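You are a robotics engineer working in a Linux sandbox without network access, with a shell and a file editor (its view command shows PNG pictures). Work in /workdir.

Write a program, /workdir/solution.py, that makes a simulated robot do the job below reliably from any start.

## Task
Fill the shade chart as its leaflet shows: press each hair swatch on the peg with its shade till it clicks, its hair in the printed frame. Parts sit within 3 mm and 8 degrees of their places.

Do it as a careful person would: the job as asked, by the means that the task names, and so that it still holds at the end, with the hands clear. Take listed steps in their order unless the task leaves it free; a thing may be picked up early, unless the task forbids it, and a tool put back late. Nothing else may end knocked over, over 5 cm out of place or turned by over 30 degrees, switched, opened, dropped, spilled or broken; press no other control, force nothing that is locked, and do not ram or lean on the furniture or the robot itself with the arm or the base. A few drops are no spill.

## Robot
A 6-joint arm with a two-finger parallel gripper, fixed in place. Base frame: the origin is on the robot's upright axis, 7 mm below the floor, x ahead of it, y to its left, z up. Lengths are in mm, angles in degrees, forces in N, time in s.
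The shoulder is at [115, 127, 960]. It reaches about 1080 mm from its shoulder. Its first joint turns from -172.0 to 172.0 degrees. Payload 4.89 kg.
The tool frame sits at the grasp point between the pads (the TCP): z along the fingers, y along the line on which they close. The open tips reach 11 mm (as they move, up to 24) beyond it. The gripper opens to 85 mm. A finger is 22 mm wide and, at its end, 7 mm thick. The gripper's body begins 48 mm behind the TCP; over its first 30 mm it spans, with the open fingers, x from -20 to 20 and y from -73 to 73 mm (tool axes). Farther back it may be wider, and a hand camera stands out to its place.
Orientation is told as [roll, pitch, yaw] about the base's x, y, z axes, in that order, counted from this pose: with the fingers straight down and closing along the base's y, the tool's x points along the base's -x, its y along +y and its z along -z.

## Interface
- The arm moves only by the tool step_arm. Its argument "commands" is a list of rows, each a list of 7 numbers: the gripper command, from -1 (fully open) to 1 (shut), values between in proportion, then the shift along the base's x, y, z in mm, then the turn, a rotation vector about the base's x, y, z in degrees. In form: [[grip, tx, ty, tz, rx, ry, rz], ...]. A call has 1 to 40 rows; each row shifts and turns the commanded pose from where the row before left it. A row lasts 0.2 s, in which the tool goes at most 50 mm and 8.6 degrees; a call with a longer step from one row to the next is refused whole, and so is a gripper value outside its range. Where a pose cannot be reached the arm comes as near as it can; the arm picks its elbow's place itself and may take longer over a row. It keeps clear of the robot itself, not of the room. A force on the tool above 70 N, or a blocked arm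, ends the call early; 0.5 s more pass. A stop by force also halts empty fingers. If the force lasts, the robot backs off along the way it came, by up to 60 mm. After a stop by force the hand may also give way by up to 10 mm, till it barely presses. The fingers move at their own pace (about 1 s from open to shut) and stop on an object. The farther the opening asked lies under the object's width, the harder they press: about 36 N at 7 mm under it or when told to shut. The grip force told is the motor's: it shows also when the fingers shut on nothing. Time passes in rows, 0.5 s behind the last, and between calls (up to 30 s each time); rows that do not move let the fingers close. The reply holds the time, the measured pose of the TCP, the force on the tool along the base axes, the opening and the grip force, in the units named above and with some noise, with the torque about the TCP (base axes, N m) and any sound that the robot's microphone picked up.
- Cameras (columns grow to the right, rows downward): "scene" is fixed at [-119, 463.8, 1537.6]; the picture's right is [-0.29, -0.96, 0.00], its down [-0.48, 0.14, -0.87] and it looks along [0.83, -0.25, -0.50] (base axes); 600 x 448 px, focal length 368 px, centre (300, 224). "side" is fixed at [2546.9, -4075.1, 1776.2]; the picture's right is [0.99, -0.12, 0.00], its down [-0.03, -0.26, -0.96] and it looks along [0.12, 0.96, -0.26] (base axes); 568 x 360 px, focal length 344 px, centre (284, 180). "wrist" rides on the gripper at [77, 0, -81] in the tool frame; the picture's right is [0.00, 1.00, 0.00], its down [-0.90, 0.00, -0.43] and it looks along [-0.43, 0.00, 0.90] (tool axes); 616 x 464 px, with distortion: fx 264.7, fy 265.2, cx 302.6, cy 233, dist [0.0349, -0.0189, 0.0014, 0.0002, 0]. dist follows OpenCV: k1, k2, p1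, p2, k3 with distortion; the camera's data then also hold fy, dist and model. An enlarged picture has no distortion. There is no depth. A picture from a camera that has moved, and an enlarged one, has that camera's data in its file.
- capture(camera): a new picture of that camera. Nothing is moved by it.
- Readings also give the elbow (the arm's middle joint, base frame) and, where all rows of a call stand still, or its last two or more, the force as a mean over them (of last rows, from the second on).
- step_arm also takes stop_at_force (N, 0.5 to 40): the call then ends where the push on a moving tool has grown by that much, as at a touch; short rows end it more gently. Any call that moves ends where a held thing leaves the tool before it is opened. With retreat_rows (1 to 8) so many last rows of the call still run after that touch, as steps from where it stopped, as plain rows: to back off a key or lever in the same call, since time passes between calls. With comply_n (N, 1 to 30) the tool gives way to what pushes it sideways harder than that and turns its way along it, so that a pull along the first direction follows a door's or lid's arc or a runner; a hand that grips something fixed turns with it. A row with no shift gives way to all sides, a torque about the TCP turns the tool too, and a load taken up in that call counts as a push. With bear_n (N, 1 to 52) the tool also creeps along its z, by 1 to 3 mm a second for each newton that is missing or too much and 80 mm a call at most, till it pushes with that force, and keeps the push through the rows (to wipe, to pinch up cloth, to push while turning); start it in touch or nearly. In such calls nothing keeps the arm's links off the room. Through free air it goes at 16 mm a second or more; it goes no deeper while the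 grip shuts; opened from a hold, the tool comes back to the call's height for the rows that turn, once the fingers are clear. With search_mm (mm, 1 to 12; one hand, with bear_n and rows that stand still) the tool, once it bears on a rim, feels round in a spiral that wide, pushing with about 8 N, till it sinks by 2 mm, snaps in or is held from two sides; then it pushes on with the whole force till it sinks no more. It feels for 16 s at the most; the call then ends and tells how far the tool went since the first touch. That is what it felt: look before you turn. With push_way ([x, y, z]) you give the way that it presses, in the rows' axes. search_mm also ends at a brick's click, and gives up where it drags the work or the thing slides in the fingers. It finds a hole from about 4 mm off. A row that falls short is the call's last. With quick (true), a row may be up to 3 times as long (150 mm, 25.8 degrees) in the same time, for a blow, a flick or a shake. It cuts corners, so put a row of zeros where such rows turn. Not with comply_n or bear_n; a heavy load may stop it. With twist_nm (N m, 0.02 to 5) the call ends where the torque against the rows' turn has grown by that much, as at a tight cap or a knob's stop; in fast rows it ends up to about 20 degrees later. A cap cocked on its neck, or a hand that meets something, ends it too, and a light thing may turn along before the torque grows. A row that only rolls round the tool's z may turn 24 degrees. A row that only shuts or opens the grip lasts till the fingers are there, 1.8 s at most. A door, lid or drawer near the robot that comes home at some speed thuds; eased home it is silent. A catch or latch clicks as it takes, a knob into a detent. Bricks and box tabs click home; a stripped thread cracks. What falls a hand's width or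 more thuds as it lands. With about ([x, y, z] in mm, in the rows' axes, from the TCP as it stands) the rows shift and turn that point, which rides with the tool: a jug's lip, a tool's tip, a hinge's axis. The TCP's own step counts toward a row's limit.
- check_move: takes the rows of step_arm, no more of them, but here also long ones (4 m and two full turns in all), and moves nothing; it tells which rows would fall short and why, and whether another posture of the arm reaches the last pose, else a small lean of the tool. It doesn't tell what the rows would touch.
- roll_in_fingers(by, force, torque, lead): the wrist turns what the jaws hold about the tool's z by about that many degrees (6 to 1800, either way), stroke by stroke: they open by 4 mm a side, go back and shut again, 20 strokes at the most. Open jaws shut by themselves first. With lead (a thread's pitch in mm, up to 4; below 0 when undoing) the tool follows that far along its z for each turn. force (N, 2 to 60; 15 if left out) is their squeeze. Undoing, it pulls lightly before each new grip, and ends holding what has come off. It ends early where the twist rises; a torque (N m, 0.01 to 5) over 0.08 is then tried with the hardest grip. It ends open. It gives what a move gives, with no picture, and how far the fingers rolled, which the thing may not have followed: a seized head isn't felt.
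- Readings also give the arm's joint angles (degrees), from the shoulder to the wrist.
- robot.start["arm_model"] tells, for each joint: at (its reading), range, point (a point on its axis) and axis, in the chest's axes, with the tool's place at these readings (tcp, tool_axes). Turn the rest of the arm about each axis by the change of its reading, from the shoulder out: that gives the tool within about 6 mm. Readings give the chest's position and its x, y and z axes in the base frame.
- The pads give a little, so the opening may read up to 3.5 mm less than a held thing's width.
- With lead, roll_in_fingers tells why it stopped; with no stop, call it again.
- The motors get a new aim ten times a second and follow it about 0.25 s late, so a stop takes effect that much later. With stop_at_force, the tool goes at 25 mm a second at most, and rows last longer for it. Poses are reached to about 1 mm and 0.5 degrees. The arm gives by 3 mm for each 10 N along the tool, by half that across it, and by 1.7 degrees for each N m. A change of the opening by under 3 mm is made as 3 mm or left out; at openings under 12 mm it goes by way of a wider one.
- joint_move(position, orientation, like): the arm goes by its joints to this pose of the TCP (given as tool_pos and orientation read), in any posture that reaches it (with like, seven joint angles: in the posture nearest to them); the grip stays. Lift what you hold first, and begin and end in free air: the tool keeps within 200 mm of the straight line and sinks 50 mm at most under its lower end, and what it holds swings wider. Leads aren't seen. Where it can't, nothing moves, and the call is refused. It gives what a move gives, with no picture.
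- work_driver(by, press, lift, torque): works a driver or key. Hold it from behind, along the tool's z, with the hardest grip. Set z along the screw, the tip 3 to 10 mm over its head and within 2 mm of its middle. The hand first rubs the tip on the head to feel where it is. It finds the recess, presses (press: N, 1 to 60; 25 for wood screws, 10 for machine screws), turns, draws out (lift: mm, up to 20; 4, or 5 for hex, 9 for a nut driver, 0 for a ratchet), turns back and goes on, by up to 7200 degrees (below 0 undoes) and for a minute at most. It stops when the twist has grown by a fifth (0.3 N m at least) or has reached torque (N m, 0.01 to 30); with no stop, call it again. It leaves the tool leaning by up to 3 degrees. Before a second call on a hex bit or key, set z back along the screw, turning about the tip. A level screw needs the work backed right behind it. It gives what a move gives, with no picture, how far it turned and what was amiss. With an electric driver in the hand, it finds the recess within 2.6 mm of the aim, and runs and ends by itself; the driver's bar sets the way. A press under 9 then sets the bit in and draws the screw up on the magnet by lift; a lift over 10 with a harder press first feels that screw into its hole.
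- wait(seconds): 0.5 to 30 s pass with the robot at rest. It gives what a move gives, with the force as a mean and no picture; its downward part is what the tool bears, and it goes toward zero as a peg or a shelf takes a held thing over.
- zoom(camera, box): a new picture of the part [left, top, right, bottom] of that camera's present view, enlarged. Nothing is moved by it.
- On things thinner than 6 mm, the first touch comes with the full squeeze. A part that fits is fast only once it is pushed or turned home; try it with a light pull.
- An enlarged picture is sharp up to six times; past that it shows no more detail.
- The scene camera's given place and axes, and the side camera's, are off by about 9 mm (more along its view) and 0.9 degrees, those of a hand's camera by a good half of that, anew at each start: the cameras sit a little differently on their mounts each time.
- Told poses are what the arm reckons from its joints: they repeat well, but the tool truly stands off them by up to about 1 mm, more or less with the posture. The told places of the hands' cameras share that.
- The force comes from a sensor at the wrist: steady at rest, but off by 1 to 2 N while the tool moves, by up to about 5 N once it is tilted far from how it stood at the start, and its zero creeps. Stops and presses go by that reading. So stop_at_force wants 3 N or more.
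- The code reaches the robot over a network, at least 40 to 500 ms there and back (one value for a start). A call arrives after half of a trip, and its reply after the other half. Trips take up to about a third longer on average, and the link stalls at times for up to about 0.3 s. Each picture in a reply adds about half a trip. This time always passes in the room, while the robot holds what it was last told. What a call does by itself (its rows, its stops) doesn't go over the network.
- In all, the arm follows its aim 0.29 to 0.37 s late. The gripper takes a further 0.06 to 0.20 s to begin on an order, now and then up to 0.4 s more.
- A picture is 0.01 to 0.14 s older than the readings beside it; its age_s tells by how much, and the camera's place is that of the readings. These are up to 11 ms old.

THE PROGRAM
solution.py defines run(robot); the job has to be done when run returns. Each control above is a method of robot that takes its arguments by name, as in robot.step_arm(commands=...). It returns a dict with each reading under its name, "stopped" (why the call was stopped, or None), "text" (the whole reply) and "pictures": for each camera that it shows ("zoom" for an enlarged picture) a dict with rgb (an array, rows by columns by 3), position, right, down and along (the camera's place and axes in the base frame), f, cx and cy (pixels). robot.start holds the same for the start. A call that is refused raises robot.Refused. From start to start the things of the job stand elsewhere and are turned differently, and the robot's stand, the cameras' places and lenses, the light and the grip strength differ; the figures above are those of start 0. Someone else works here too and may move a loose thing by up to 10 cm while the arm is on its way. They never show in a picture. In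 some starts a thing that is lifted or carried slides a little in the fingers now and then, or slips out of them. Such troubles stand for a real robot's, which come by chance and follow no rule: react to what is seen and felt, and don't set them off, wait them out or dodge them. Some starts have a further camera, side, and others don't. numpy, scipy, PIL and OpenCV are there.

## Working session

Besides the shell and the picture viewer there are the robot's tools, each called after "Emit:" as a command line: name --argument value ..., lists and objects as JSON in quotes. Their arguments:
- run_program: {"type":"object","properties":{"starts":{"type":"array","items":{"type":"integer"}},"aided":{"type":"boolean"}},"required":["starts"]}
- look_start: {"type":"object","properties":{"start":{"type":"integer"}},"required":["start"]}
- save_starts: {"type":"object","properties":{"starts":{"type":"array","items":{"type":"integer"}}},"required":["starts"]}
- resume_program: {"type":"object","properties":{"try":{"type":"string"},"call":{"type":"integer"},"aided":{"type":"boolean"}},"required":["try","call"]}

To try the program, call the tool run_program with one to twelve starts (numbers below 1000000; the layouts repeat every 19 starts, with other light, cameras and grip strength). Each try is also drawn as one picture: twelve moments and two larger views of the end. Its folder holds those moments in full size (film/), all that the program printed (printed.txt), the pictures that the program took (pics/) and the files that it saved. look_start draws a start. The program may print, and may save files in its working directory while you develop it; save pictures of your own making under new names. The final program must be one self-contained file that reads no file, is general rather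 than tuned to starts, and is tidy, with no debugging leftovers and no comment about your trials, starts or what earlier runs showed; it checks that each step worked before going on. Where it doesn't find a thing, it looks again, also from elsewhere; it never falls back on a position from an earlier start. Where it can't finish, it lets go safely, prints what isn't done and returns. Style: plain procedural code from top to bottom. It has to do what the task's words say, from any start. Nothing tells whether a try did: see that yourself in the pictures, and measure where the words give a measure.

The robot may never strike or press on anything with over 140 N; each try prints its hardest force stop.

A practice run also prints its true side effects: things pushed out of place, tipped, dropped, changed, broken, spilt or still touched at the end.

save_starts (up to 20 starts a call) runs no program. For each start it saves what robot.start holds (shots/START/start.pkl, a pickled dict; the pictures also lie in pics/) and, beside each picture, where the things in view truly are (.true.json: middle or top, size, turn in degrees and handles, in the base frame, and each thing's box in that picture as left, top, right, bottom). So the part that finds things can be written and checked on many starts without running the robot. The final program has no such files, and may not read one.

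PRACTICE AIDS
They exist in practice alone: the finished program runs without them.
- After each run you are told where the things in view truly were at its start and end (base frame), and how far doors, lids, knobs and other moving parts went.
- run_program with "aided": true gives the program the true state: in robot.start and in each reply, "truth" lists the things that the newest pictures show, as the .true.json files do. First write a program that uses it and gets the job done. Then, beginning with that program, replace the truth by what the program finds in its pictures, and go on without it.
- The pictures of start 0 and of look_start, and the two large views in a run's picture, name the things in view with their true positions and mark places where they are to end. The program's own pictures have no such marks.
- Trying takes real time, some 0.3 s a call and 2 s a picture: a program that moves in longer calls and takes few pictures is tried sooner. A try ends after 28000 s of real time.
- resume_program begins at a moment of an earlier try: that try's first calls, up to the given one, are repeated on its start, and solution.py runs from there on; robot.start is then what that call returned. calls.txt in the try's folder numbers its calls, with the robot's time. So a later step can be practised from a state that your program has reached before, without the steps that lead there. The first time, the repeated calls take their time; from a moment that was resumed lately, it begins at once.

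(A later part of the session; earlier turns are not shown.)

```bash
cd /workdir && ls && wc -l src/* && cat build.sh && cat src/a_head.py src/b_geom.py src/c_board.py
```

```text
base.py
build.sh
dev.py
m1.py
mont.py
odd.sh
pics
reach.py
runs
shots
solution.py
src
src_drop.py
src_old
start0
story.py
t1.py
t2.py
t3.py
t4.py
t5.py
t6.py
t7.py
t8.py
t9.py
   72 src/a_head.py
  115 src/b_geom.py
  139 src/c_board.py
  215 src/d_swatch.py
  186 src/f_move.py
  129 src/g_find.py
  243 src/h_work.py
   63 src/z_debug.py
 1162 total
#!/bin/bash
cd /workdir
if [ "$1" = final ]; then cat src/[a-y]_*.py > solution.py; else cat src/[a-z]_*.py > solution.py; fi
if [ "$1" = drop ]; then cat src_drop.py >> solution.py; echo "DROP_P = ${2:-1}" >> solution.py; fi
python3 -c "import solution" && wc -l solution.py
"""Fill the shade chart: press each hair swatch on the peg that has its shade.

All seeing is done with the hand camera, which is first calibrated on the chart's printed frames.
A pose is a pair (position, rotation matrix) in the base frame. Lengths are in mm, angles in degrees.
"""
from types import SimpleNamespace

import cv2
import numpy as np
from scipy.linalg import block_diag
from scipy.optimize import least_squares, linear_sum_assignment
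from scipy.spatial.transform import Rotation

UP = np.array([0.0, 0.0, 1.0])
FINGERS_DOWN = np.diag([-1.0, 1.0, -1.0])

# The chart, seen from the middle of its face: x along the rows, y toward the title.
# The places are listed in the order of the leaflet's steps.
BOARD_HALF = np.array([135.0, 114.0])
BOARD_THICKNESS = 14.0
BOARD_BOX = np.array([[*-BOARD_HALF, -BOARD_THICKNESS], [*BOARD_HALF, 0.0]])
PEG_HEIGHT = 8.0
PEG_BOX = np.array([[-6.0, -3.0, 0.0], [6.0, 3.0, PEG_HEIGHT]])
PEGS = np.array([[x, y, 0.0] for y in (62.0, -34.0) for x in (-100.0, -50.0, 0.0, 50.0, 100.0)])
FRAME_FROM_PEG = np.array([0.0, -37.0, 0.0])
FRAME_HALF = np.array([12.6, 24.6])
CHIP_FROM_PEG = np.array([-15.5, 20.5, 0.0])
CHIP_HALF = np.array([6.5, 7.5])

# Each shade's code and the colour of its chip, as a share of the chart's white.
CHIP_COLOURS = {
    "1N": (0.23, 0.21, 0.22), "5N": (0.41, 0.30, 0.26), "6C": (0.86, 0.44, 0.24), "9G": (0.97, 0.76, 0.42),
    "10P": (1.14, 1.07, 0.98), "MINT": (0.30, 0.76, 0.54), "7R": (0.76, 0.23, 0.23), "5V": (0.47, 0.28, 0.57),
    "BLUE": (0.26, 0.39, 0.82), "PINK": (1.07, 0.45, 0.73),
}

# A swatch, seen from the middle of its block: the hair runs along -y, the code is on the +z face.
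# A row of HAIR is a cross-section: y, half width, half thickness.
BLOCK_HALF = np.array([12.0, 9.0, 9.0])
BLOCK_ROUNDING = 1.5
HAIR = np.array([[-60.0, 4.7, 2.1], [-52.0, 8.3, 3.7], [-44.0, 10.6, 4.9], [-36.0, 11.55, 5.65],
                 [-27.0, 10.95, 5.75], [-18.0, 9.0, 5.25], [-9.0, 7.1, 4.35]])
HAIR_MIDDLE = np.array([0.0, -34.0, -3.4])
BLOCK_BOX = np.array([-BLOCK_HALF, BLOCK_HALF])
HAIR_BOX = np.array([[-11.0, -60.0, -9.0], [11.0, -9.0, 2.4]])
SWATCH_BOX = np.array([[-12.0, -60.0, -9.0], [12.0, 9.0, 9.0]])

# The leaflet's stand, seen from the middle of its front edge; its face leans back.
LEAFLET_SIZE = np.array([420.0, 193.0, 265.0])
LEAFLET_SLOPE = 62.0

# The arm: the first joint's axis at shoulder height, the wrist's offsets and how far it may stretch.
ARM_ROOT = np.array([60.0, 0.0, 960.0])
TOOL_LENGTH = 242.0
WRIST_LINK = 100.0
WRIST_SIDE = 134.0
MAX_STRETCH = 810.0
MAX_ROLL = 170.0

# The hand behind its fingers, as boxes in the tool's axes: knuckles, camera, cable box and wrist.
HAND_BOXES = np.array([[[-20, -70, -78], [20, 70, -48]], [[-14, -45, -48], [14, 45, -20]],
                       [[60, -17, -115], [100, 17, -70]], [[-62, -40, -115], [60, 40, -72]],
                       [[-55, -55, -290], [55, 55, -115]]])
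FULL_OPENING = 85.0
WORK_OPENING = 36.0
GRASP_DEPTH = 17.0
TIP_CLEARANCE = 2.2
CARRY_HEIGHT = 45.0

# The hand camera in the tool's axes, and a line of sight midway between the picture's top and the fingers.
CAMERA_PLACE = np.array([77.0, 0.0, -81.0])
CLEAR_SIGHT = np.array([-0.2, 0.0, 0.98])


# ---------------------------------------------------------------- geometry

def turn(vector):
    """The rotation matrix of a rotation vector."""
    return Rotation.from_rotvec(vector, degrees=True).as_matrix()


def turn_vector(rotation):
    return Rotation.from_matrix(rotation).as_rotvec(degrees=True)


def heading(angle):
    return np.array([np.cos(np.radians(angle)), np.sin(np.radians(angle)), 0.0])


def bearing(vector):
    return np.degrees(np.arctan2(vector[1], vector[0]))


def wrap(angle):
    return (angle + 180.0) % 360.0 - 180.0


def unit(vectors):
    return vectors / np.maximum(np.linalg.norm(vectors, axis=-1, keepdims=True), 1e-9)


def to_base(pose, points):
    return pose[0] + np.asarray(points, float) @ pose[1].T


def to_local(pose, points):
    return (np.asarray(points, float) - pose[0]) @ pose[1]


def joined(pose, inner):
    """The base pose of a pose that is given in another's axes."""
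    return to_base(pose, inner[0]), pose[1] @ inner[1]


def inverse(pose):
    return -pose[0] @ pose[1], pose[1].T


def offset_from(pose, other):
    """The shift and turn, in the pose's own axes, that lead from it to the other."""
    return np.append(to_local(pose, other[0]), turn_vector(pose[1].T @ other[1]))


def shifted(pose, shift):
    return pose[0] + shift, pose[1]


def nudged(pose, step):
    """The pose shifted by step[:3] and turned by step[3:], both in its own axes."""
    return to_base(pose, step[:3]), pose[1] @ turn(step[3:])


def grid(xs, ys, z=0.0):
    x, y = np.meshgrid(xs, ys)
    return np.stack([x, y, np.full(x.shape, z)], axis=-1)


def box_points(box, spacing=np.inf):
    """Points that fill a box (low corner, high corner); just its corners if no spacing is given."""
    lines = [np.linspace(low, high, 2 + int((high - low) / spacing)) for low, high in zip(*box)]
    return np.stack(np.meshgrid(*lines), axis=-1).reshape(-1, 3)


def box_gaps(box, points):
    """How far each point lies outside a box; below 0 inside."""
    beyond = np.maximum(box[0] - points, points - box[1])
    return np.linalg.norm(np.maximum(beyond, 0), axis=-1) + np.minimum(beyond.max(axis=-1), 0)


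def circle(middle, radius):
    return np.array([middle + radius * heading(angle) for angle in range(0, 360, 30)])


# ---------------------------------------------------------------- pictures

def make_view(picture, mount):
    told = picture["position"], np.column_stack([picture[axis] for axis in ("right", "down", "along")])
    return SimpleNamespace(rgb=picture["rgb"].astype(np.float32), told=told, camera=nudged(told, mount),
                           f=picture["f"], centre=np.array([picture["cx"], picture["cy"]]) - 0.5)


def project(view, points):
    local = to_local(view.camera, points)
    return view.centre + view.f * local[..., :2] / np.maximum(local[..., 2:], 1.0)


def blurred(view, sigma):
    return SimpleNamespace(**{**vars(view), "rgb": cv2.GaussianBlur(view.rgb, (0, 0), sigma)})


def colours_at(view, points):
    """The picture's colours at a 2-D array of points; NaN outside the picture."""
    pixels = np.clip(project(view, points), -9, 9999).astype(np.float32)
    return cv2.remap(view.rgb, pixels, None, cv2.INTER_LINEAR, borderValue=(np.nan,) * 3)


def pixels_per_mm(view, point):
    return view.f / np.linalg.norm(point - view.camera[0])


def triangulate(views, pixels):
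    """The points where the rays of matching pixels in two views meet, and by how much the rays miss."""
    first, second = (np.insert((np.asarray(own) - view.centre) / view.f, 2, 1.0, axis=-1) @ view.camera[1].T
                     for view, own in zip(views, pixels))
    normal, baseline = np.cross(first, second), views[1].camera[0] - views[0].camera[0]
    depth = (np.cross(baseline, second) * normal).sum(axis=-1) / ((normal ** 2).sum(axis=-1) + 1e-12)
    return views[0].camera[0] + first * depth[..., None], np.abs(unit(normal) @ baseline)


# ---------------------------------------------------------------- the chart

def chart_drawing(cell):
    """A coarse drawing of the empty chart with a margin of table; its rows run along +y."""
    half = np.array([150, 130])
    patches = [(np.zeros(3), BOARD_HALF, 0.25), (np.array([0, -8, 0]), (132, 103), 1.0)]
    for peg, colour in zip(PEGS, CHIP_COLOURS.values()):
        chip = peg + CHIP_FROM_PEG
        patches += [(peg, (6, 3), 0.2), (chip, CHIP_HALF, colour), (chip + (22, 0, 0), (11, 5), 0.7)]
    drawing = np.full((2 * half[1], 2 * half[0], 3), 0.65, np.float32)
    for middle, size, colour in patches:
        (left, low), (right, high) = np.round([half + middle[:2] - size, half + middle[:2] + size]).astype(int)
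        drawing[low:high, left:right] = colour
    drawing = cv2.resize(drawing, None, fx=1 / cell, fy=1 / cell, interpolation=cv2.INTER_AREA)
    return cv2.GaussianBlur(drawing, (0, 0), 0.7)


def spot_board(view, near, radius, yaws):
    """The chart's rough pose on the level of a point and within a radius of it, with the match's score."""
    drawing = chart_drawing(5)
    rows, columns = drawing.shape[:2]
    points = grid(*[np.arange(-radius - 150.0, radius + 150.0, 5.0)] * 2)
    soft = blurred(view, 3.0 * pixels_per_mm(view, near))
    grey = np.median(view.rgb, axis=(0, 1)) + 1.0
    best = None, -2.0
    for yaw in yaws:
        plane = near, turn(UP * yaw)
        flat = np.nan_to_num(colours_at(soft, to_base(plane, points)) / grey, nan=1.0)
        _, score, _, (column, row) = cv2.minMaxLoc(cv2.matchTemplate(flat, drawing, cv2.TM_CCOEFF_NORMED))
        if score > best[1]:
            middle = (points[row, column] + points[row + rows - 1, column + columns - 1]) / 2
            best = (to_base(plane, middle), plane[1]), score
    return best


def frame_marks():
    """Points on the straight parts of the printed frames, and the directions across the lines there."""
    marks = [([side * FRAME_HALF[0], y, 0], [1, 0, 0]) for side in (-1, 1) for y in (-14, -5, 5, 14)]
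    marks += [([x, side * FRAME_HALF[1], 0], [0, 1, 0]) for side in (-1, 1) for x in (-3, 3)]
    points, across = np.array(marks, float).transpose(1, 0, 2)
    return (PEGS[:, None] + FRAME_FROM_PEG + points).reshape(-1, 3), np.tile(across, (len(PEGS), 1))


def find_frame_lines(view, board, within):
    """The frame marks whose thin dark line shows near where it is expected: marks, pixels, pixel normals."""
    points, across = frame_marks()
    along = np.cross(across, UP)
    line = max(1.0, 2.0 / pixels_per_mm(view, board[0]))
    step = line / 8
    offsets = np.arange(-within - line, within + line, step)
    scans = points[:, None] + across[:, None] * offsets[:, None]
    grey = np.mean([colours_at(view, to_base(board, scans + along[:, None] * t)).mean(axis=2)
                    for t in np.linspace(-2, 2, 7)], axis=0)
    grey = cv2.GaussianBlur(grey, (11, 1), 2.0)
    depth = np.nan_to_num(1.0 - grey[:, 8:-8] / (np.minimum(grey[:, :-16], grey[:, 16:]) + 1.0))
    rows = np.flatnonzero(depth.max(axis=1) > 0.06)
    window = depth[rows].argmax(axis=1)[:, None] + np.arange(17)
    profile = grey[rows[:, None], window]
    weight = np.maximum(np.minimum(profile[:, :1], profile[:, -1:]) - profile, 0.0) ** 2 + 1e-6
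    found = points[rows] + across[rows] * ((weight * offsets[window]).sum(axis=1) / weight.sum(axis=1))[:, None]
    pixels = project(view, to_base(board, found))
    tangent = unit(project(view, to_base(board, found + along[rows])) - pixels)
    return points[rows], pixels, tangent[:, ::-1] * (1, -1)


def line_misfits(view, board, lines):
    marks, pixels, normals = lines
    return ((project(view, to_base(board, marks)) - pixels) * normals).sum(axis=1) / pixels_per_mm(view, board[0])


def fit_board(view, board):
    """Refine the chart's pose as one view sees it. Returns the pose and the frame lines that agree with it."""
    for within in (6.0, 3.0, 1.0):
        lines = find_frame_lines(view, board, within)
        stiffness = np.array([0.02, 0.02, 0.02, within, within, 0.1])
        step = least_squares(lambda x: np.append(line_misfits(view, nudged(board, x), lines), stiffness * x),
                             np.zeros(6), loss="cauchy", f_scale=within / 6).x
        board = nudged(board, step)
    agree = np.abs(line_misfits(view, board, lines)) < 0.4
    return board, [part[agree] for part in lines]


def solve_mount(sightings, board):
    """The camera's offset from its told pose and the level chart's pose, from (view, frame lines) pairs."""
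    def misfits(x):
        for view, _ in sightings:
            view.camera = nudged(view.told, x[:6])
        pose = x[6:9], turn(UP * x[9])
        return np.concatenate([line_misfits(view, pose, lines) for view, lines in sightings] + [0.02 * x[:6]])

    x = least_squares(misfits, np.r_[np.zeros(6), board[0], bearing(board[1][:, 0])]).x
    return x[:6], (x[6:9], turn(UP * x[9])), np.std(misfits(x))


def read_shades(view, board):
    """The shade of each place on the chart, from its chip."""
    spread = grid(*[np.arange(-3.0, 4.0)] * 2)

    def colour(point):
        return np.median(np.nan_to_num(colours_at(view, to_base(board, point + spread))), axis=(0, 1))

    chips = np.array([colour(peg + CHIP_FROM_PEG) / (colour(peg + FRAME_FROM_PEG) + 1.0) for peg in PEGS])
    gaps = np.linalg.norm(chips[:, None] - np.array(list(CHIP_COLOURS.values())), axis=2)
    return [list(CHIP_COLOURS)[column] for column in linear_sum_assignment(gaps ** 2)[1]]


# ---------------------------------------------------------------- the leaflet

def stereo_points(views):
    """The points of fine detail that two views both show."""
    sift = cv2.SIFT_create(contrastThreshold=0.02)
    keys, codes = zip(*[sift.detectAndCompute(cv2.normalize(view.rgb.mean(axis=2), None, 0, 255, cv2.NORM_MINMAX,
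                                                            cv2.CV_8U), None) for view in views])
    if not all(keys):
        return np.empty((0, 3))
    pairs = cv2.BFMatcher(crossCheck=True).match(*codes)
    points, misses = triangulate(views, ([keys[0][pair.queryIdx].pt for pair in pairs],
                                         [keys[1][pair.trainIdx].pt for pair in pairs]))
    return points[misses < 2.0]


def fit_leaflet(points, table):
    """The pose of the leaflet whose sloping face holds the most of the points, or None."""
    points = points[np.abs(points[:, 2] - table - 20 - LEAFLET_SIZE[2] / 2) < LEAFLET_SIZE[2] / 2 - 15]
    best = 40, None
    for yaw in range(0, 360 if len(points) else 0):
        local = to_local((UP * table, turn(UP * yaw)), points)
        front = local[:, 1] - local[:, 2] / np.tan(np.radians(LEAFLET_SLOPE))
        together = np.abs(front[:, None] - front) < 4.0
        face = together[together.sum(axis=1).argmax()]
        if face.sum() > best[0]:
            along = local[face, 0]
            covered = np.abs(along - along[:, None] - LEAFLET_SIZE[0] / 2) <= LEAFLET_SIZE[0] / 2
            along = along[covered[covered.sum(axis=1).argmax()]]
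            middle = turn(UP * yaw) @ [(along.min() + along.max()) / 2, np.median(front[face]), table]
            best = face.sum(), (middle, turn(UP * yaw)) if np.ptp(along) > LEAFLET_SIZE[0] - 60 else None
    return best[1]
```

```bash
cd /workdir && cat src/d_swatch.py src/f_move.py
```

```text
# ---------------------------------------------------------------- the swatches

def hair_section(y):
    return [np.interp(y, HAIR[:, 0], HAIR[:, column]) for column in (1, 2)]


def hair_surface(y, angle):
    width, thickness = hair_section(y)
    return np.stack(np.broadcast_arrays(width * np.cos(angle), y, HAIR_MIDDLE[2] + thickness * np.sin(angle)), axis=-1)


def hair_outline(eye):
    """Points on the hair's outline and root as seen from eye, and the directions across the outline there."""
    y, angle = np.meshgrid(np.arange(-56.5, -11.0, 2.0), np.radians(np.arange(0, 360, 3)), indexing="ij")
    points = hair_surface(y, angle)
    normals = unit(np.cross(hair_surface(y + 0.1, angle) - points, hair_surface(y, angle + 0.01) - points))
    facing = ((eye - points) * normals).sum(axis=-1) > 0
    rim = facing != np.roll(facing, 1, axis=1)
    around = np.radians(np.arange(0, 360, 15))
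    root = hair_surface(HAIR[-1, 0], around)
    root_normals = unit(np.cross(eye - root, hair_surface(HAIR[-1, 0], around + 0.01) - root))
    shows = facing[-1, ::5] & (unit(eye)[1] < -0.3)
    tip = hair_surface(HAIR[0, 0], np.radians([50, 70, 90, 110, 130]) * np.sign((HAIR[0, 0] - eye[1]) * -eye[2]))
    return (np.vstack([points[rim], root[shows], tip]),
            np.vstack([normals[rim], root_normals[shows], np.tile([0.0, -1.0, 0.0], (len(tip), 1))]))


def block_outline(eye):
    """Points on the block's outline as seen from eye, and the outward directions there."""
    points, normals = [], []
    for along, first, second in (np.roll(np.eye(3), k, axis=0) for k in range(3)):
        for a, b in ((first, second), (first, -second), (-first, second), (-first, -second)):
            edge = (a + b) * (BLOCK_HALF - BLOCK_ROUNDING)
            if ((eye - edge) @ a > 0) != ((eye - edge) @ b > 0):
                normal = unit(np.cross(along, eye - edge))
                normal *= np.sign(normal @ (a + b))
                points += [edge + BLOCK_ROUNDING * normal + t * along * BLOCK_HALF for t in np.linspace(-0.8, 0.8, 9)]
                normals += [normal] * 9
    return np.array(points), np.array(normals)


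def inside_swatch(points):
    width, thickness = hair_section(points[..., 1])
    in_hair = np.hypot(points[..., 0] / width, (points[..., 2] - HAIR_MIDDLE[2]) / thickness) < 0.95
    in_block = (np.abs(points) < BLOCK_HALF - 0.6).all(axis=-1)
    return in_block | (in_hair & (points[..., 1] > HAIR[0, 0] + 1) & (points[..., 1] < 0))


def find_outline(view, swatch, within):
    """Look for the nearest clear edge across each visible point of a swatch's expected outline."""
    eye = to_local(swatch, view.camera[0])
    block, hair = block_outline(eye), hair_outline(eye)
    points, normals = np.vstack([block[0], hair[0]]), np.vstack([block[1], hair[1]])
    on_block = np.arange(len(points)) < len(block[0])
    sight = unit(eye - points)
    shows = ~inside_swatch(points[:, None] + sight[:, None] * np.arange(2.0, 60.0, 2.0)[:, None]).any(axis=1)
    normals = unit(normals - sight * (normals * sight).sum(axis=1, keepdims=True))
    points, normals, on_block = points[shows], normals[shows], on_block[shows]

    scale = pixels_per_mm(view, swatch[0])
    pixels = project(view, to_base(swatch, points))
    across = project(view, to_base(swatch, points + normals)) - pixels
    along = project(view, to_base(swatch, points + np.cross(normals, sight[shows]))) - pixels
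    step = max(0.4, within / 3, 1.5 / scale) / 5
    offsets = step * np.arange(-int(within / step) - 6, int(within / step) + 7)
    scans = pixels[:, None] + across[:, None] * offsets[:, None]
    rgb = np.mean([cv2.remap(view.rgb, (scans + t * along[:, None]).astype(np.float32), None, cv2.INTER_LINEAR,
                             borderValue=(np.nan,) * 3) for t in np.linspace(-0.8, 0.8, 7)], axis=0)
    grey = rgb.mean(axis=2, keepdims=True)
    # Brightness counts for less on the hair, whose strands are light and dark.
    brightness = grey / (grey.mean(axis=1, keepdims=True) + 20.0) * np.where(on_block, 1.0, 0.4)[:, None, None]
    tones = np.concatenate([brightness, 3.0 * (rgb - grey) / (grey + 20.0)], axis=2)
    count = len(offsets) - 10
    change = sum(tones[:, k:k + count] - tones[:, 10 - k:10 - k + count] for k in (0, 1, 2, 2, 3, 3, 4, 4)) / 8
    contrast = np.nan_to_num(np.linalg.norm(change, axis=2))
    before, here, after = contrast[:, :-2], contrast[:, 1:-1], contrast[:, 2:]
    # Edges that are dark on the block's side count for little: they are mostly its printed code.
    enough = np.where(on_block[:, None], np.where(change[:, 1:-1, 0] < 0, 0.1, 0.25), 0.6)
    merit = np.minimum(here, enough) * (1 - 0.5 * (offsets[6:-6] / within) ** 2) * (here >= np.maximum(before, after))
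    pick = np.arange(len(points)), merit.argmax(axis=1)
    fraction = (after - before)[pick] / np.maximum(2 * (2 * here - before - after)[pick], 1e-6)
    offset = offsets[6:-6][pick[1]] + step * np.clip(fraction, -0.5, 0.5)
    return SimpleNamespace(points=points, on_block=on_block, pixels=pixels + across * offset[:, None],
                           normals=unit(along)[:, ::-1] * (1, -1) / scale, weight=np.minimum(merit[pick] / 0.15, 1.0))


def outline_misfits(view, swatch, outline):
    return ((project(view, to_base(swatch, outline.points)) - outline.pixels) * outline.normals).sum(axis=1)


def fit_swatch(views, guess, stiffness, passes=(4.0, 3.0, 1.5, 0.8)):
    """Fit a swatch to its outline. The stiffness matrix resists its shifts and turns, in its own axes.

    Returns the pose and the share of the outline that was found, of the block or the hair, whichever is less.
    """
    step = np.zeros(6)
    for within in passes:
        outlines = [find_outline(view, nudged(guess, step), within) for view in views]
        weight = np.concatenate([outline.weight for outline in outlines])

        def misfits(x):
            pose = nudged(guess, x)
            return np.concatenate([outline_misfits(view, pose, outline) for view, outline in zip(views, outlines)])

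        start = misfits(step)
        slopes = np.column_stack([(misfits(step + 0.01 * axis) - start) / 0.01 for axis in np.eye(6)])
        start -= slopes @ step
        for _ in range(6):
            trust = weight / (1 + ((start + slopes @ step) * 4 / within) ** 2)
            step = np.linalg.solve((slopes.T * trust) @ slopes + stiffness, -(slopes.T * trust) @ start)
    tolerance = max(0.6, 0.8 / pixels_per_mm(views[0], guess[0]))
    found = (np.abs(misfits(step)) < tolerance) & (weight > 0.3)
    on_block = np.concatenate([outline.on_block for outline in outlines])
    return nudged(guess, step), min(found[part].sum() / max(part.sum(), 10) for part in (on_block, ~on_block))


def shade_features(colours):
    """Hue, saturation and lightness of colours that are given as a share of the background's."""
    red, green, blue = np.moveaxis(np.log(np.asarray(colours) + 0.03), -1, 0)
    a, b = red - green, (red + green - 2 * blue) / np.sqrt(3)
    return np.degrees(np.arctan2(b, a)), np.hypot(a, b), np.maximum(np.maximum(red, green), blue)


def shade_gap(colours, shade):
    """How unlike a shade the colours are; hair of that shade mostly stays under 1."""
    hue, saturation, lightness = shade_features(colours)
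    own_hue, own_saturation, own_lightness = shade_features(CHIP_COLOURS[shade])
    across = np.radians(wrap(hue - own_hue)) * min(own_saturation, 0.4) * np.minimum(saturation / 0.15, 1.0)
    return np.sqrt((across / 0.07) ** 2 + ((saturation - own_saturation) / (0.05 + 0.3 * own_saturation)) ** 2
                   + ((lightness - own_lightness - 0.25) / 0.45) ** 2)


def hair_shade(view, swatch):
    """The shade of the hair at a swatch's pose, or None."""
    hair = colours_at(view, to_base(swatch, HAIR_MIDDLE + grid(np.arange(-3.0, 4.0), np.arange(-14.0, 8.0))))
    ground = colours_at(view, to_base(swatch, HAIR_MIDDLE) + grid(*[np.arange(-45.0, 46.0, 3.0)] * 2))
    if np.isnan(hair).mean() > 0.5:
        return None
    colour = np.nanmedian(hair, axis=(0, 1)) / background_colour(ground)
    shade = min(CHIP_COLOURS, key=lambda name: shade_gap(colour, name))
    return shade if shade_gap(colour, shade) < 2.2 else None


def background_colour(colours):
    """The colour of the plain grey or white surface among the given colours."""
    colours = colours[~np.isnan(colours).any(axis=-1)] + 1.0
    colours = colours[colours.sum(axis=1) >= np.percentile(colours.sum(axis=1), 30)]
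    return np.median(colours[np.argsort(np.ptp(np.log(colours), axis=1))[:1 + 2 * len(colours) // 3]], axis=0)


def spot_hairs(view, near, radius, shades):
    """Places within a radius of a point that look like hair: for each shade, (score, middle, bearing) triples."""
    points = near + grid(*[np.arange(-radius - 40.0, radius + 41.0, 2.0)] * 2)
    flat = colours_at(blurred(view, 0.7 * pixels_per_mm(view, near)), points)
    flat /= cv2.medianBlur(np.where(np.isnan(flat), np.median(view.rgb, axis=(0, 1)), flat).astype(np.uint8), 41) + 0.5
    patch = grid(*[np.arange(-34.0, 35.0, 2.0)] * 2)
    angles = np.arange(0, 180, 6)
    stencils = []
    for angle in angles:
        local = patch @ turn(UP * angle)
        core = np.maximum(1 - (local[..., 0] / 27) ** 4 - (local[..., 1] / 9) ** 2, 0)
        margin = np.hypot(local[..., 0] / 29, local[..., 1] / 12.5) < 1
        ring = (np.hypot(local[..., 0] / 34, local[..., 1] / 20) < 1) & ~margin
        stencils.append((core / core.sum() - ring / ring.sum()).astype(np.float32))
    spots = {}
    for shade in shades:
        likeness = np.nan_to_num(np.clip(2.0 - 1.2 * shade_gap(flat, shade), 0, 1)).astype(np.float32)
        scores = np.array([cv2.filter2D(likeness, -1, stencil) for stencil in stencils])
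        best = scores.max(axis=0) * (np.abs(points - near).max(axis=2) <= radius)
        spots[shade] = []
        while best.max() > 0.25 and len(spots[shade]) < 6:
            row, column = np.unravel_index(best.argmax(), best.shape)
            spots[shade].append((best[row, column], points[row, column], angles[scores[:, row, column].argmax()]))
            best[np.linalg.norm(points - points[row, column], axis=2) < 30] = 0
    return spots


def swatch_pose(middle, angle, dip, roll):
    """A swatch with its hair's middle at a point: headed at an angle, its hair dipping, rolled about its length."""
    axes = turn(UP * (angle - 90)) @ turn([dip, 0, 0]) @ turn([0, roll, 0])
    return middle - axes @ HAIR_MIDDLE, axes


def resting_pose(middle, angle, roll, level):
    """A swatch that lies on a level with its hair's middle over a point."""
    swatch = swatch_pose(middle, angle, np.interp(abs(roll), (0, 90, 180), (2, 3, 10)), roll)
    return shifted(swatch, UP * (level - to_base(swatch, box_points(BLOCK_BOX))[:, 2].min()))


def fit_level(view, guess):
    """Fit a swatch that may only slide and turn on its level."""
    upward = np.outer(guess[1][2], guess[1][2])
    sideways = np.eye(3) - upward
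    return fit_swatch([view], guess, block_diag(30 * upward + 0.01 * sideways, 0.003 * upward + 30 * sideways))


def best_first(fits):
    return sorted(fits, key=lambda fit: -fit[1])


def fit_resting(view, middle, angle, level, rolls=(0,)):
    """The best fit of a swatch that lies on a level, either way round, with its hair over a point."""
    return best_first(fit_level(view, resting_pose(middle, angle + way, roll, level))
                      for way in (0, 180, -8, 172, 8, 188) for roll in rolls)[0]


def fit_any_pose(views, middle, angle):
    """The best fit to two views of a swatch that lies any way up, with its hair's middle near a point."""
    loose = np.diag([0.01, 0.01, 0.01, 0.002, 0.002, 0.002])
    rough = best_first(fit_swatch(views, swatch_pose(middle, angle + way, dip, roll), loose, (6.0, 4.0, 2.0))
                       for way in (0, 180) for dip in (-18, 3, 24) for roll in range(0, 360, 45))
    guesses = [nudged(pose, [0, 0, 0, 0, roll, 0]) for pose, _ in rough[:4] for roll in range(0, 360, 90)]
    return best_first(fit_swatch(views, guess, loose, (4.0, 3.0, 2.0, 1.5, 0.8)) for guess in guesses)[0]


# ---------------------------------------------------------------- moving

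def arm_posture(pose):
    """How far the arm stretches for a tool pose, and the angles of its first and last joints."""
    position, axes = pose
    wrist = position - TOOL_LENGTH * axes[:, 2] - ARM_ROOT
    first = bearing(wrist) - np.degrees(np.arcsin(min(1.0, WRIST_SIDE / np.hypot(*wrist[:2]))))
    side = heading(first + 90)
    link = unit(np.cross(axes[:, 2], side))
    stretch = np.linalg.norm(wrist - WRIST_LINK * link - WRIST_SIDE * side)
    return stretch, first, np.degrees(np.arctan2(axes[:, 1] @ link, -axes[:, 0] @ link))


def outward(point):
    return unit((point - ARM_ROOT) * (1, 1, 0))


def within_reach(pose):
    """The pose, drawn toward the robot as far as it has to be."""
    for _ in range(300):
        if arm_posture(pose)[0] <= MAX_STRETCH + 3:
            break
        pose = shifted(pose, -outward(pose[0]))
    return pose


def tool_axes(yaw, lean=(0, 0, 0)):
    return turn(lean) @ turn(UP * yaw) @ FINGERS_DOWN


def yaw_and_lean(axes):
    pivot = np.cross(-UP, axes[:, 2])
    lean = unit(pivot) * np.degrees(np.arctan2(np.linalg.norm(pivot), -axes[2, 2]))
    return bearing(-turn(-lean) @ axes[:, 0]), lean


def tool_pose(job):
    axes = Rotation.from_euler("xyz", job.reading["orientation"], degrees=True).as_matrix() @ FINGERS_DOWN
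    return np.array(job.reading["tool_pos"]), axes


def path_between(start, goal, stride):
    """The poses from start to goal, one to a row, turning the way round that the last joint allows."""
    (yaw_a, lean_a), (yaw_b, lean_b) = yaw_and_lean(start[1]), yaw_and_lean(goal[1])
    (_, first_a, last_a), (_, first_b, last_b) = arm_posture(start), arm_posture(goal)
    swing = (first_b - last_b) - (first_a - last_a)
    swing += wrap(yaw_b - yaw_a - swing)
    rows = 1 + int(max(np.linalg.norm(goal[0] - start[0]) / stride,
                       np.hypot(swing, np.linalg.norm(lean_b - lean_a)) / 7.0))
    between = [within_reach((start[0] + t * (goal[0] - start[0]),
                             tool_axes(yaw_a + t * swing, lean_a + t * (lean_b - lean_a))))
               for t in np.arange(1, rows) / rows]
    return [start, *between, goal]


def send(job, steps, **options):
    """Run rows of shifts and turns at the present opening. Returns whether all of them ran."""
    grip = 1.0 - 2.0 * job.opening / FULL_OPENING
    rows = [[float(value) for value in (grip, *step)] for step in steps]
    for first in range(0, len(rows), 40):
        job.reading = job.robot.step_arm(commands=rows[first:first + 40], **options)
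        if job.reading["stopped"]:
            return False
    return True


def follow(job, path, **options):
    return send(job, [[*(b[0] - a[0]), *turn_vector(b[1] @ a[1].T)] for a, b in zip(path, path[1:])], **options)


def move(job, goal, stride=40.0, **options):
    return follow(job, path_between(tool_pose(job), goal, stride), **options)


def set_opening(job, opening):
    job.opening = opening
    send(job, [np.zeros(6)])


# ---------------------------------------------------------------- keeping clear

def finger_points(opening):
    tip = 24.0 - 57.15 + np.sqrt(57.15 ** 2 - (opening / 2 - 5.9) ** 2)
    finger = box_points([(-11, opening / 2, -20), (11, opening / 2 + 7.5, tip)], 8)
    return np.vstack([finger, finger * (1, -1, 1)])


def hand_points(tool):
    """Points on the hand behind the fingers and on the forearm's end."""
    side = heading(arm_posture(tool)[1] + 90)
    forearm = to_base(tool, -TOOL_LENGTH * UP) - WRIST_LINK * unit(np.cross(tool[1][:, 2], side)) - WRIST_SIDE * side
    return np.vstack([to_base(tool, box_points(box, 25)) for box in HAND_BOXES] + [circle(forearm - 45 * UP, 60)])


def leaflet_gaps(job, points):
    """How far each point lies from the wedge that the leaflet and its prop take up."""
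    if job.leaflet is None:
        return np.full(len(points), np.inf)
    local = to_local(job.leaflet, points)
    return np.maximum(box_gaps(LEAFLET_SIZE * [[-0.5, 0, -1], [0.5, 1, 1]], local),
                      local @ turn([LEAFLET_SLOPE, 0, 0])[:, 2])


def loose_gap(job, points):
    """The least distance of the points from the chart, its pegs and the swatches."""
    on_board = to_local(job.board, points)
    gaps = [box_gaps(box, to_local(pose, points)) for pose in job.swatches.values() for box in (BLOCK_BOX, HAIR_BOX)]
    return min(map(np.min, [box_gaps(BOARD_BOX, on_board), box_gaps(PEG_BOX, on_board[:, None] - PEGS), *gaps]))


def raised(pose, points, level):
    """The pose, raised as far as brings the points above a level."""
    return shifted(pose, UP * max(level - points[:, 2].min(), 0.0))


def travel(job, goal):
    """Go to a pose above the loose things, round or over the leaflet if that is in the way."""
    start = tool_pose(job)
    low_parts = finger_points(job.opening)
    detours = [(60, 0), (120, 0), (180, 0)]
    if job.held:
        low_parts = np.vstack([low_parts, to_base(job.held, box_points(SWATCH_BOX))])
    else:
        detours += [(120, 180), (-500, 340)]

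    def gap(path):
        return min(leaflet_gaps(job, np.vstack([hand_points(tool), to_base(tool, low_parts)])).min() for tool in path)

    def aside(pose, ahead, above):
        back = job.leaflet[1][:, 1] * max(to_local(job.leaflet, pose[0])[1] + ahead, 0)
        return within_reach(raised(shifted(pose, -back), pose[0][None], job.table + above))

    best = path_between(start, goal, 40.0)
    for detour in detours:
        if gap(best) >= min(30.0, gap([start, goal]) - 2.0):
            break
        stops = [start, aside(start, *detour), aside(goal, *detour), goal]
        path = [start] + [pose for a, b in zip(stops, stops[1:]) for pose in path_between(a, b, 40.0)[1:]]
        best = max(best, path, key=gap)
    return follow(job, best)


# ---------------------------------------------------------------- looking

def vantage(point, distance, swing=0.0, tip=0.0):
    """A tool pose from which the camera sees a point well clear of the fingers.

    The tool is swung from facing outward and tipped forward, and leans outward as far as its reach needs.
    """
    for lean in range(0, 60, 2):
        axes = tool_axes(bearing(outward(point)) + swing, lean * np.cross(outward(point), UP)) @ turn([0, -tip, 0])
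        pose = point - axes @ (CAMERA_PLACE + distance * CLEAR_SIGHT), axes
        if arm_posture(pose)[0] < MAX_STRETCH - 15:
            break
    return pose


def look(job, points=None):
    """A picture from the hand camera, enlarged to just hold the points if any are given."""
    lens = job.robot.start["pictures"]["wrist"]
    size = np.array(lens["rgb"].shape[1::-1])
    low, high = np.zeros(2), size
    if points is not None:
        wide = SimpleNamespace(camera=nudged(joined(tool_pose(job), job.camera), job.mount),
                               f=lens["f"], centre=np.array([lens["cx"], lens["cy"]]))
        pixels = np.clip(project(wide, points), 0, size)
        half = size / 2 * np.clip((np.ptp(pixels, axis=0) / size).max(), 0.2, 1.0)
        middle = np.clip((pixels.min(axis=0) + pixels.max(axis=0)) / 2, half, size - half)
        low, high = middle - half, middle + half
    reply = job.robot.zoom(camera="wrist", box=[round(value) for value in (*low, *high)])
    return make_view(reply["pictures"]["zoom"], job.mount)


def look_at(job, swatch):
    return look(job, to_base(swatch, box_points(SWATCH_BOX + [[-12, -12, 0], [12, 12, 0]])))


def go_to_see(job, point, distance, swing=0.0, tip=0.0):
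    """Go to a vantage of a point, farther off than asked if the leaflet is too near."""
    for extra in range(0, 300, 25):
        tool = vantage(point, distance + extra, swing, tip)
        if leaflet_gaps(job, np.vstack([hand_points(tool), to_base(tool, finger_points(job.opening))])).min() > 30:
            break
    return travel(job, tool)
```

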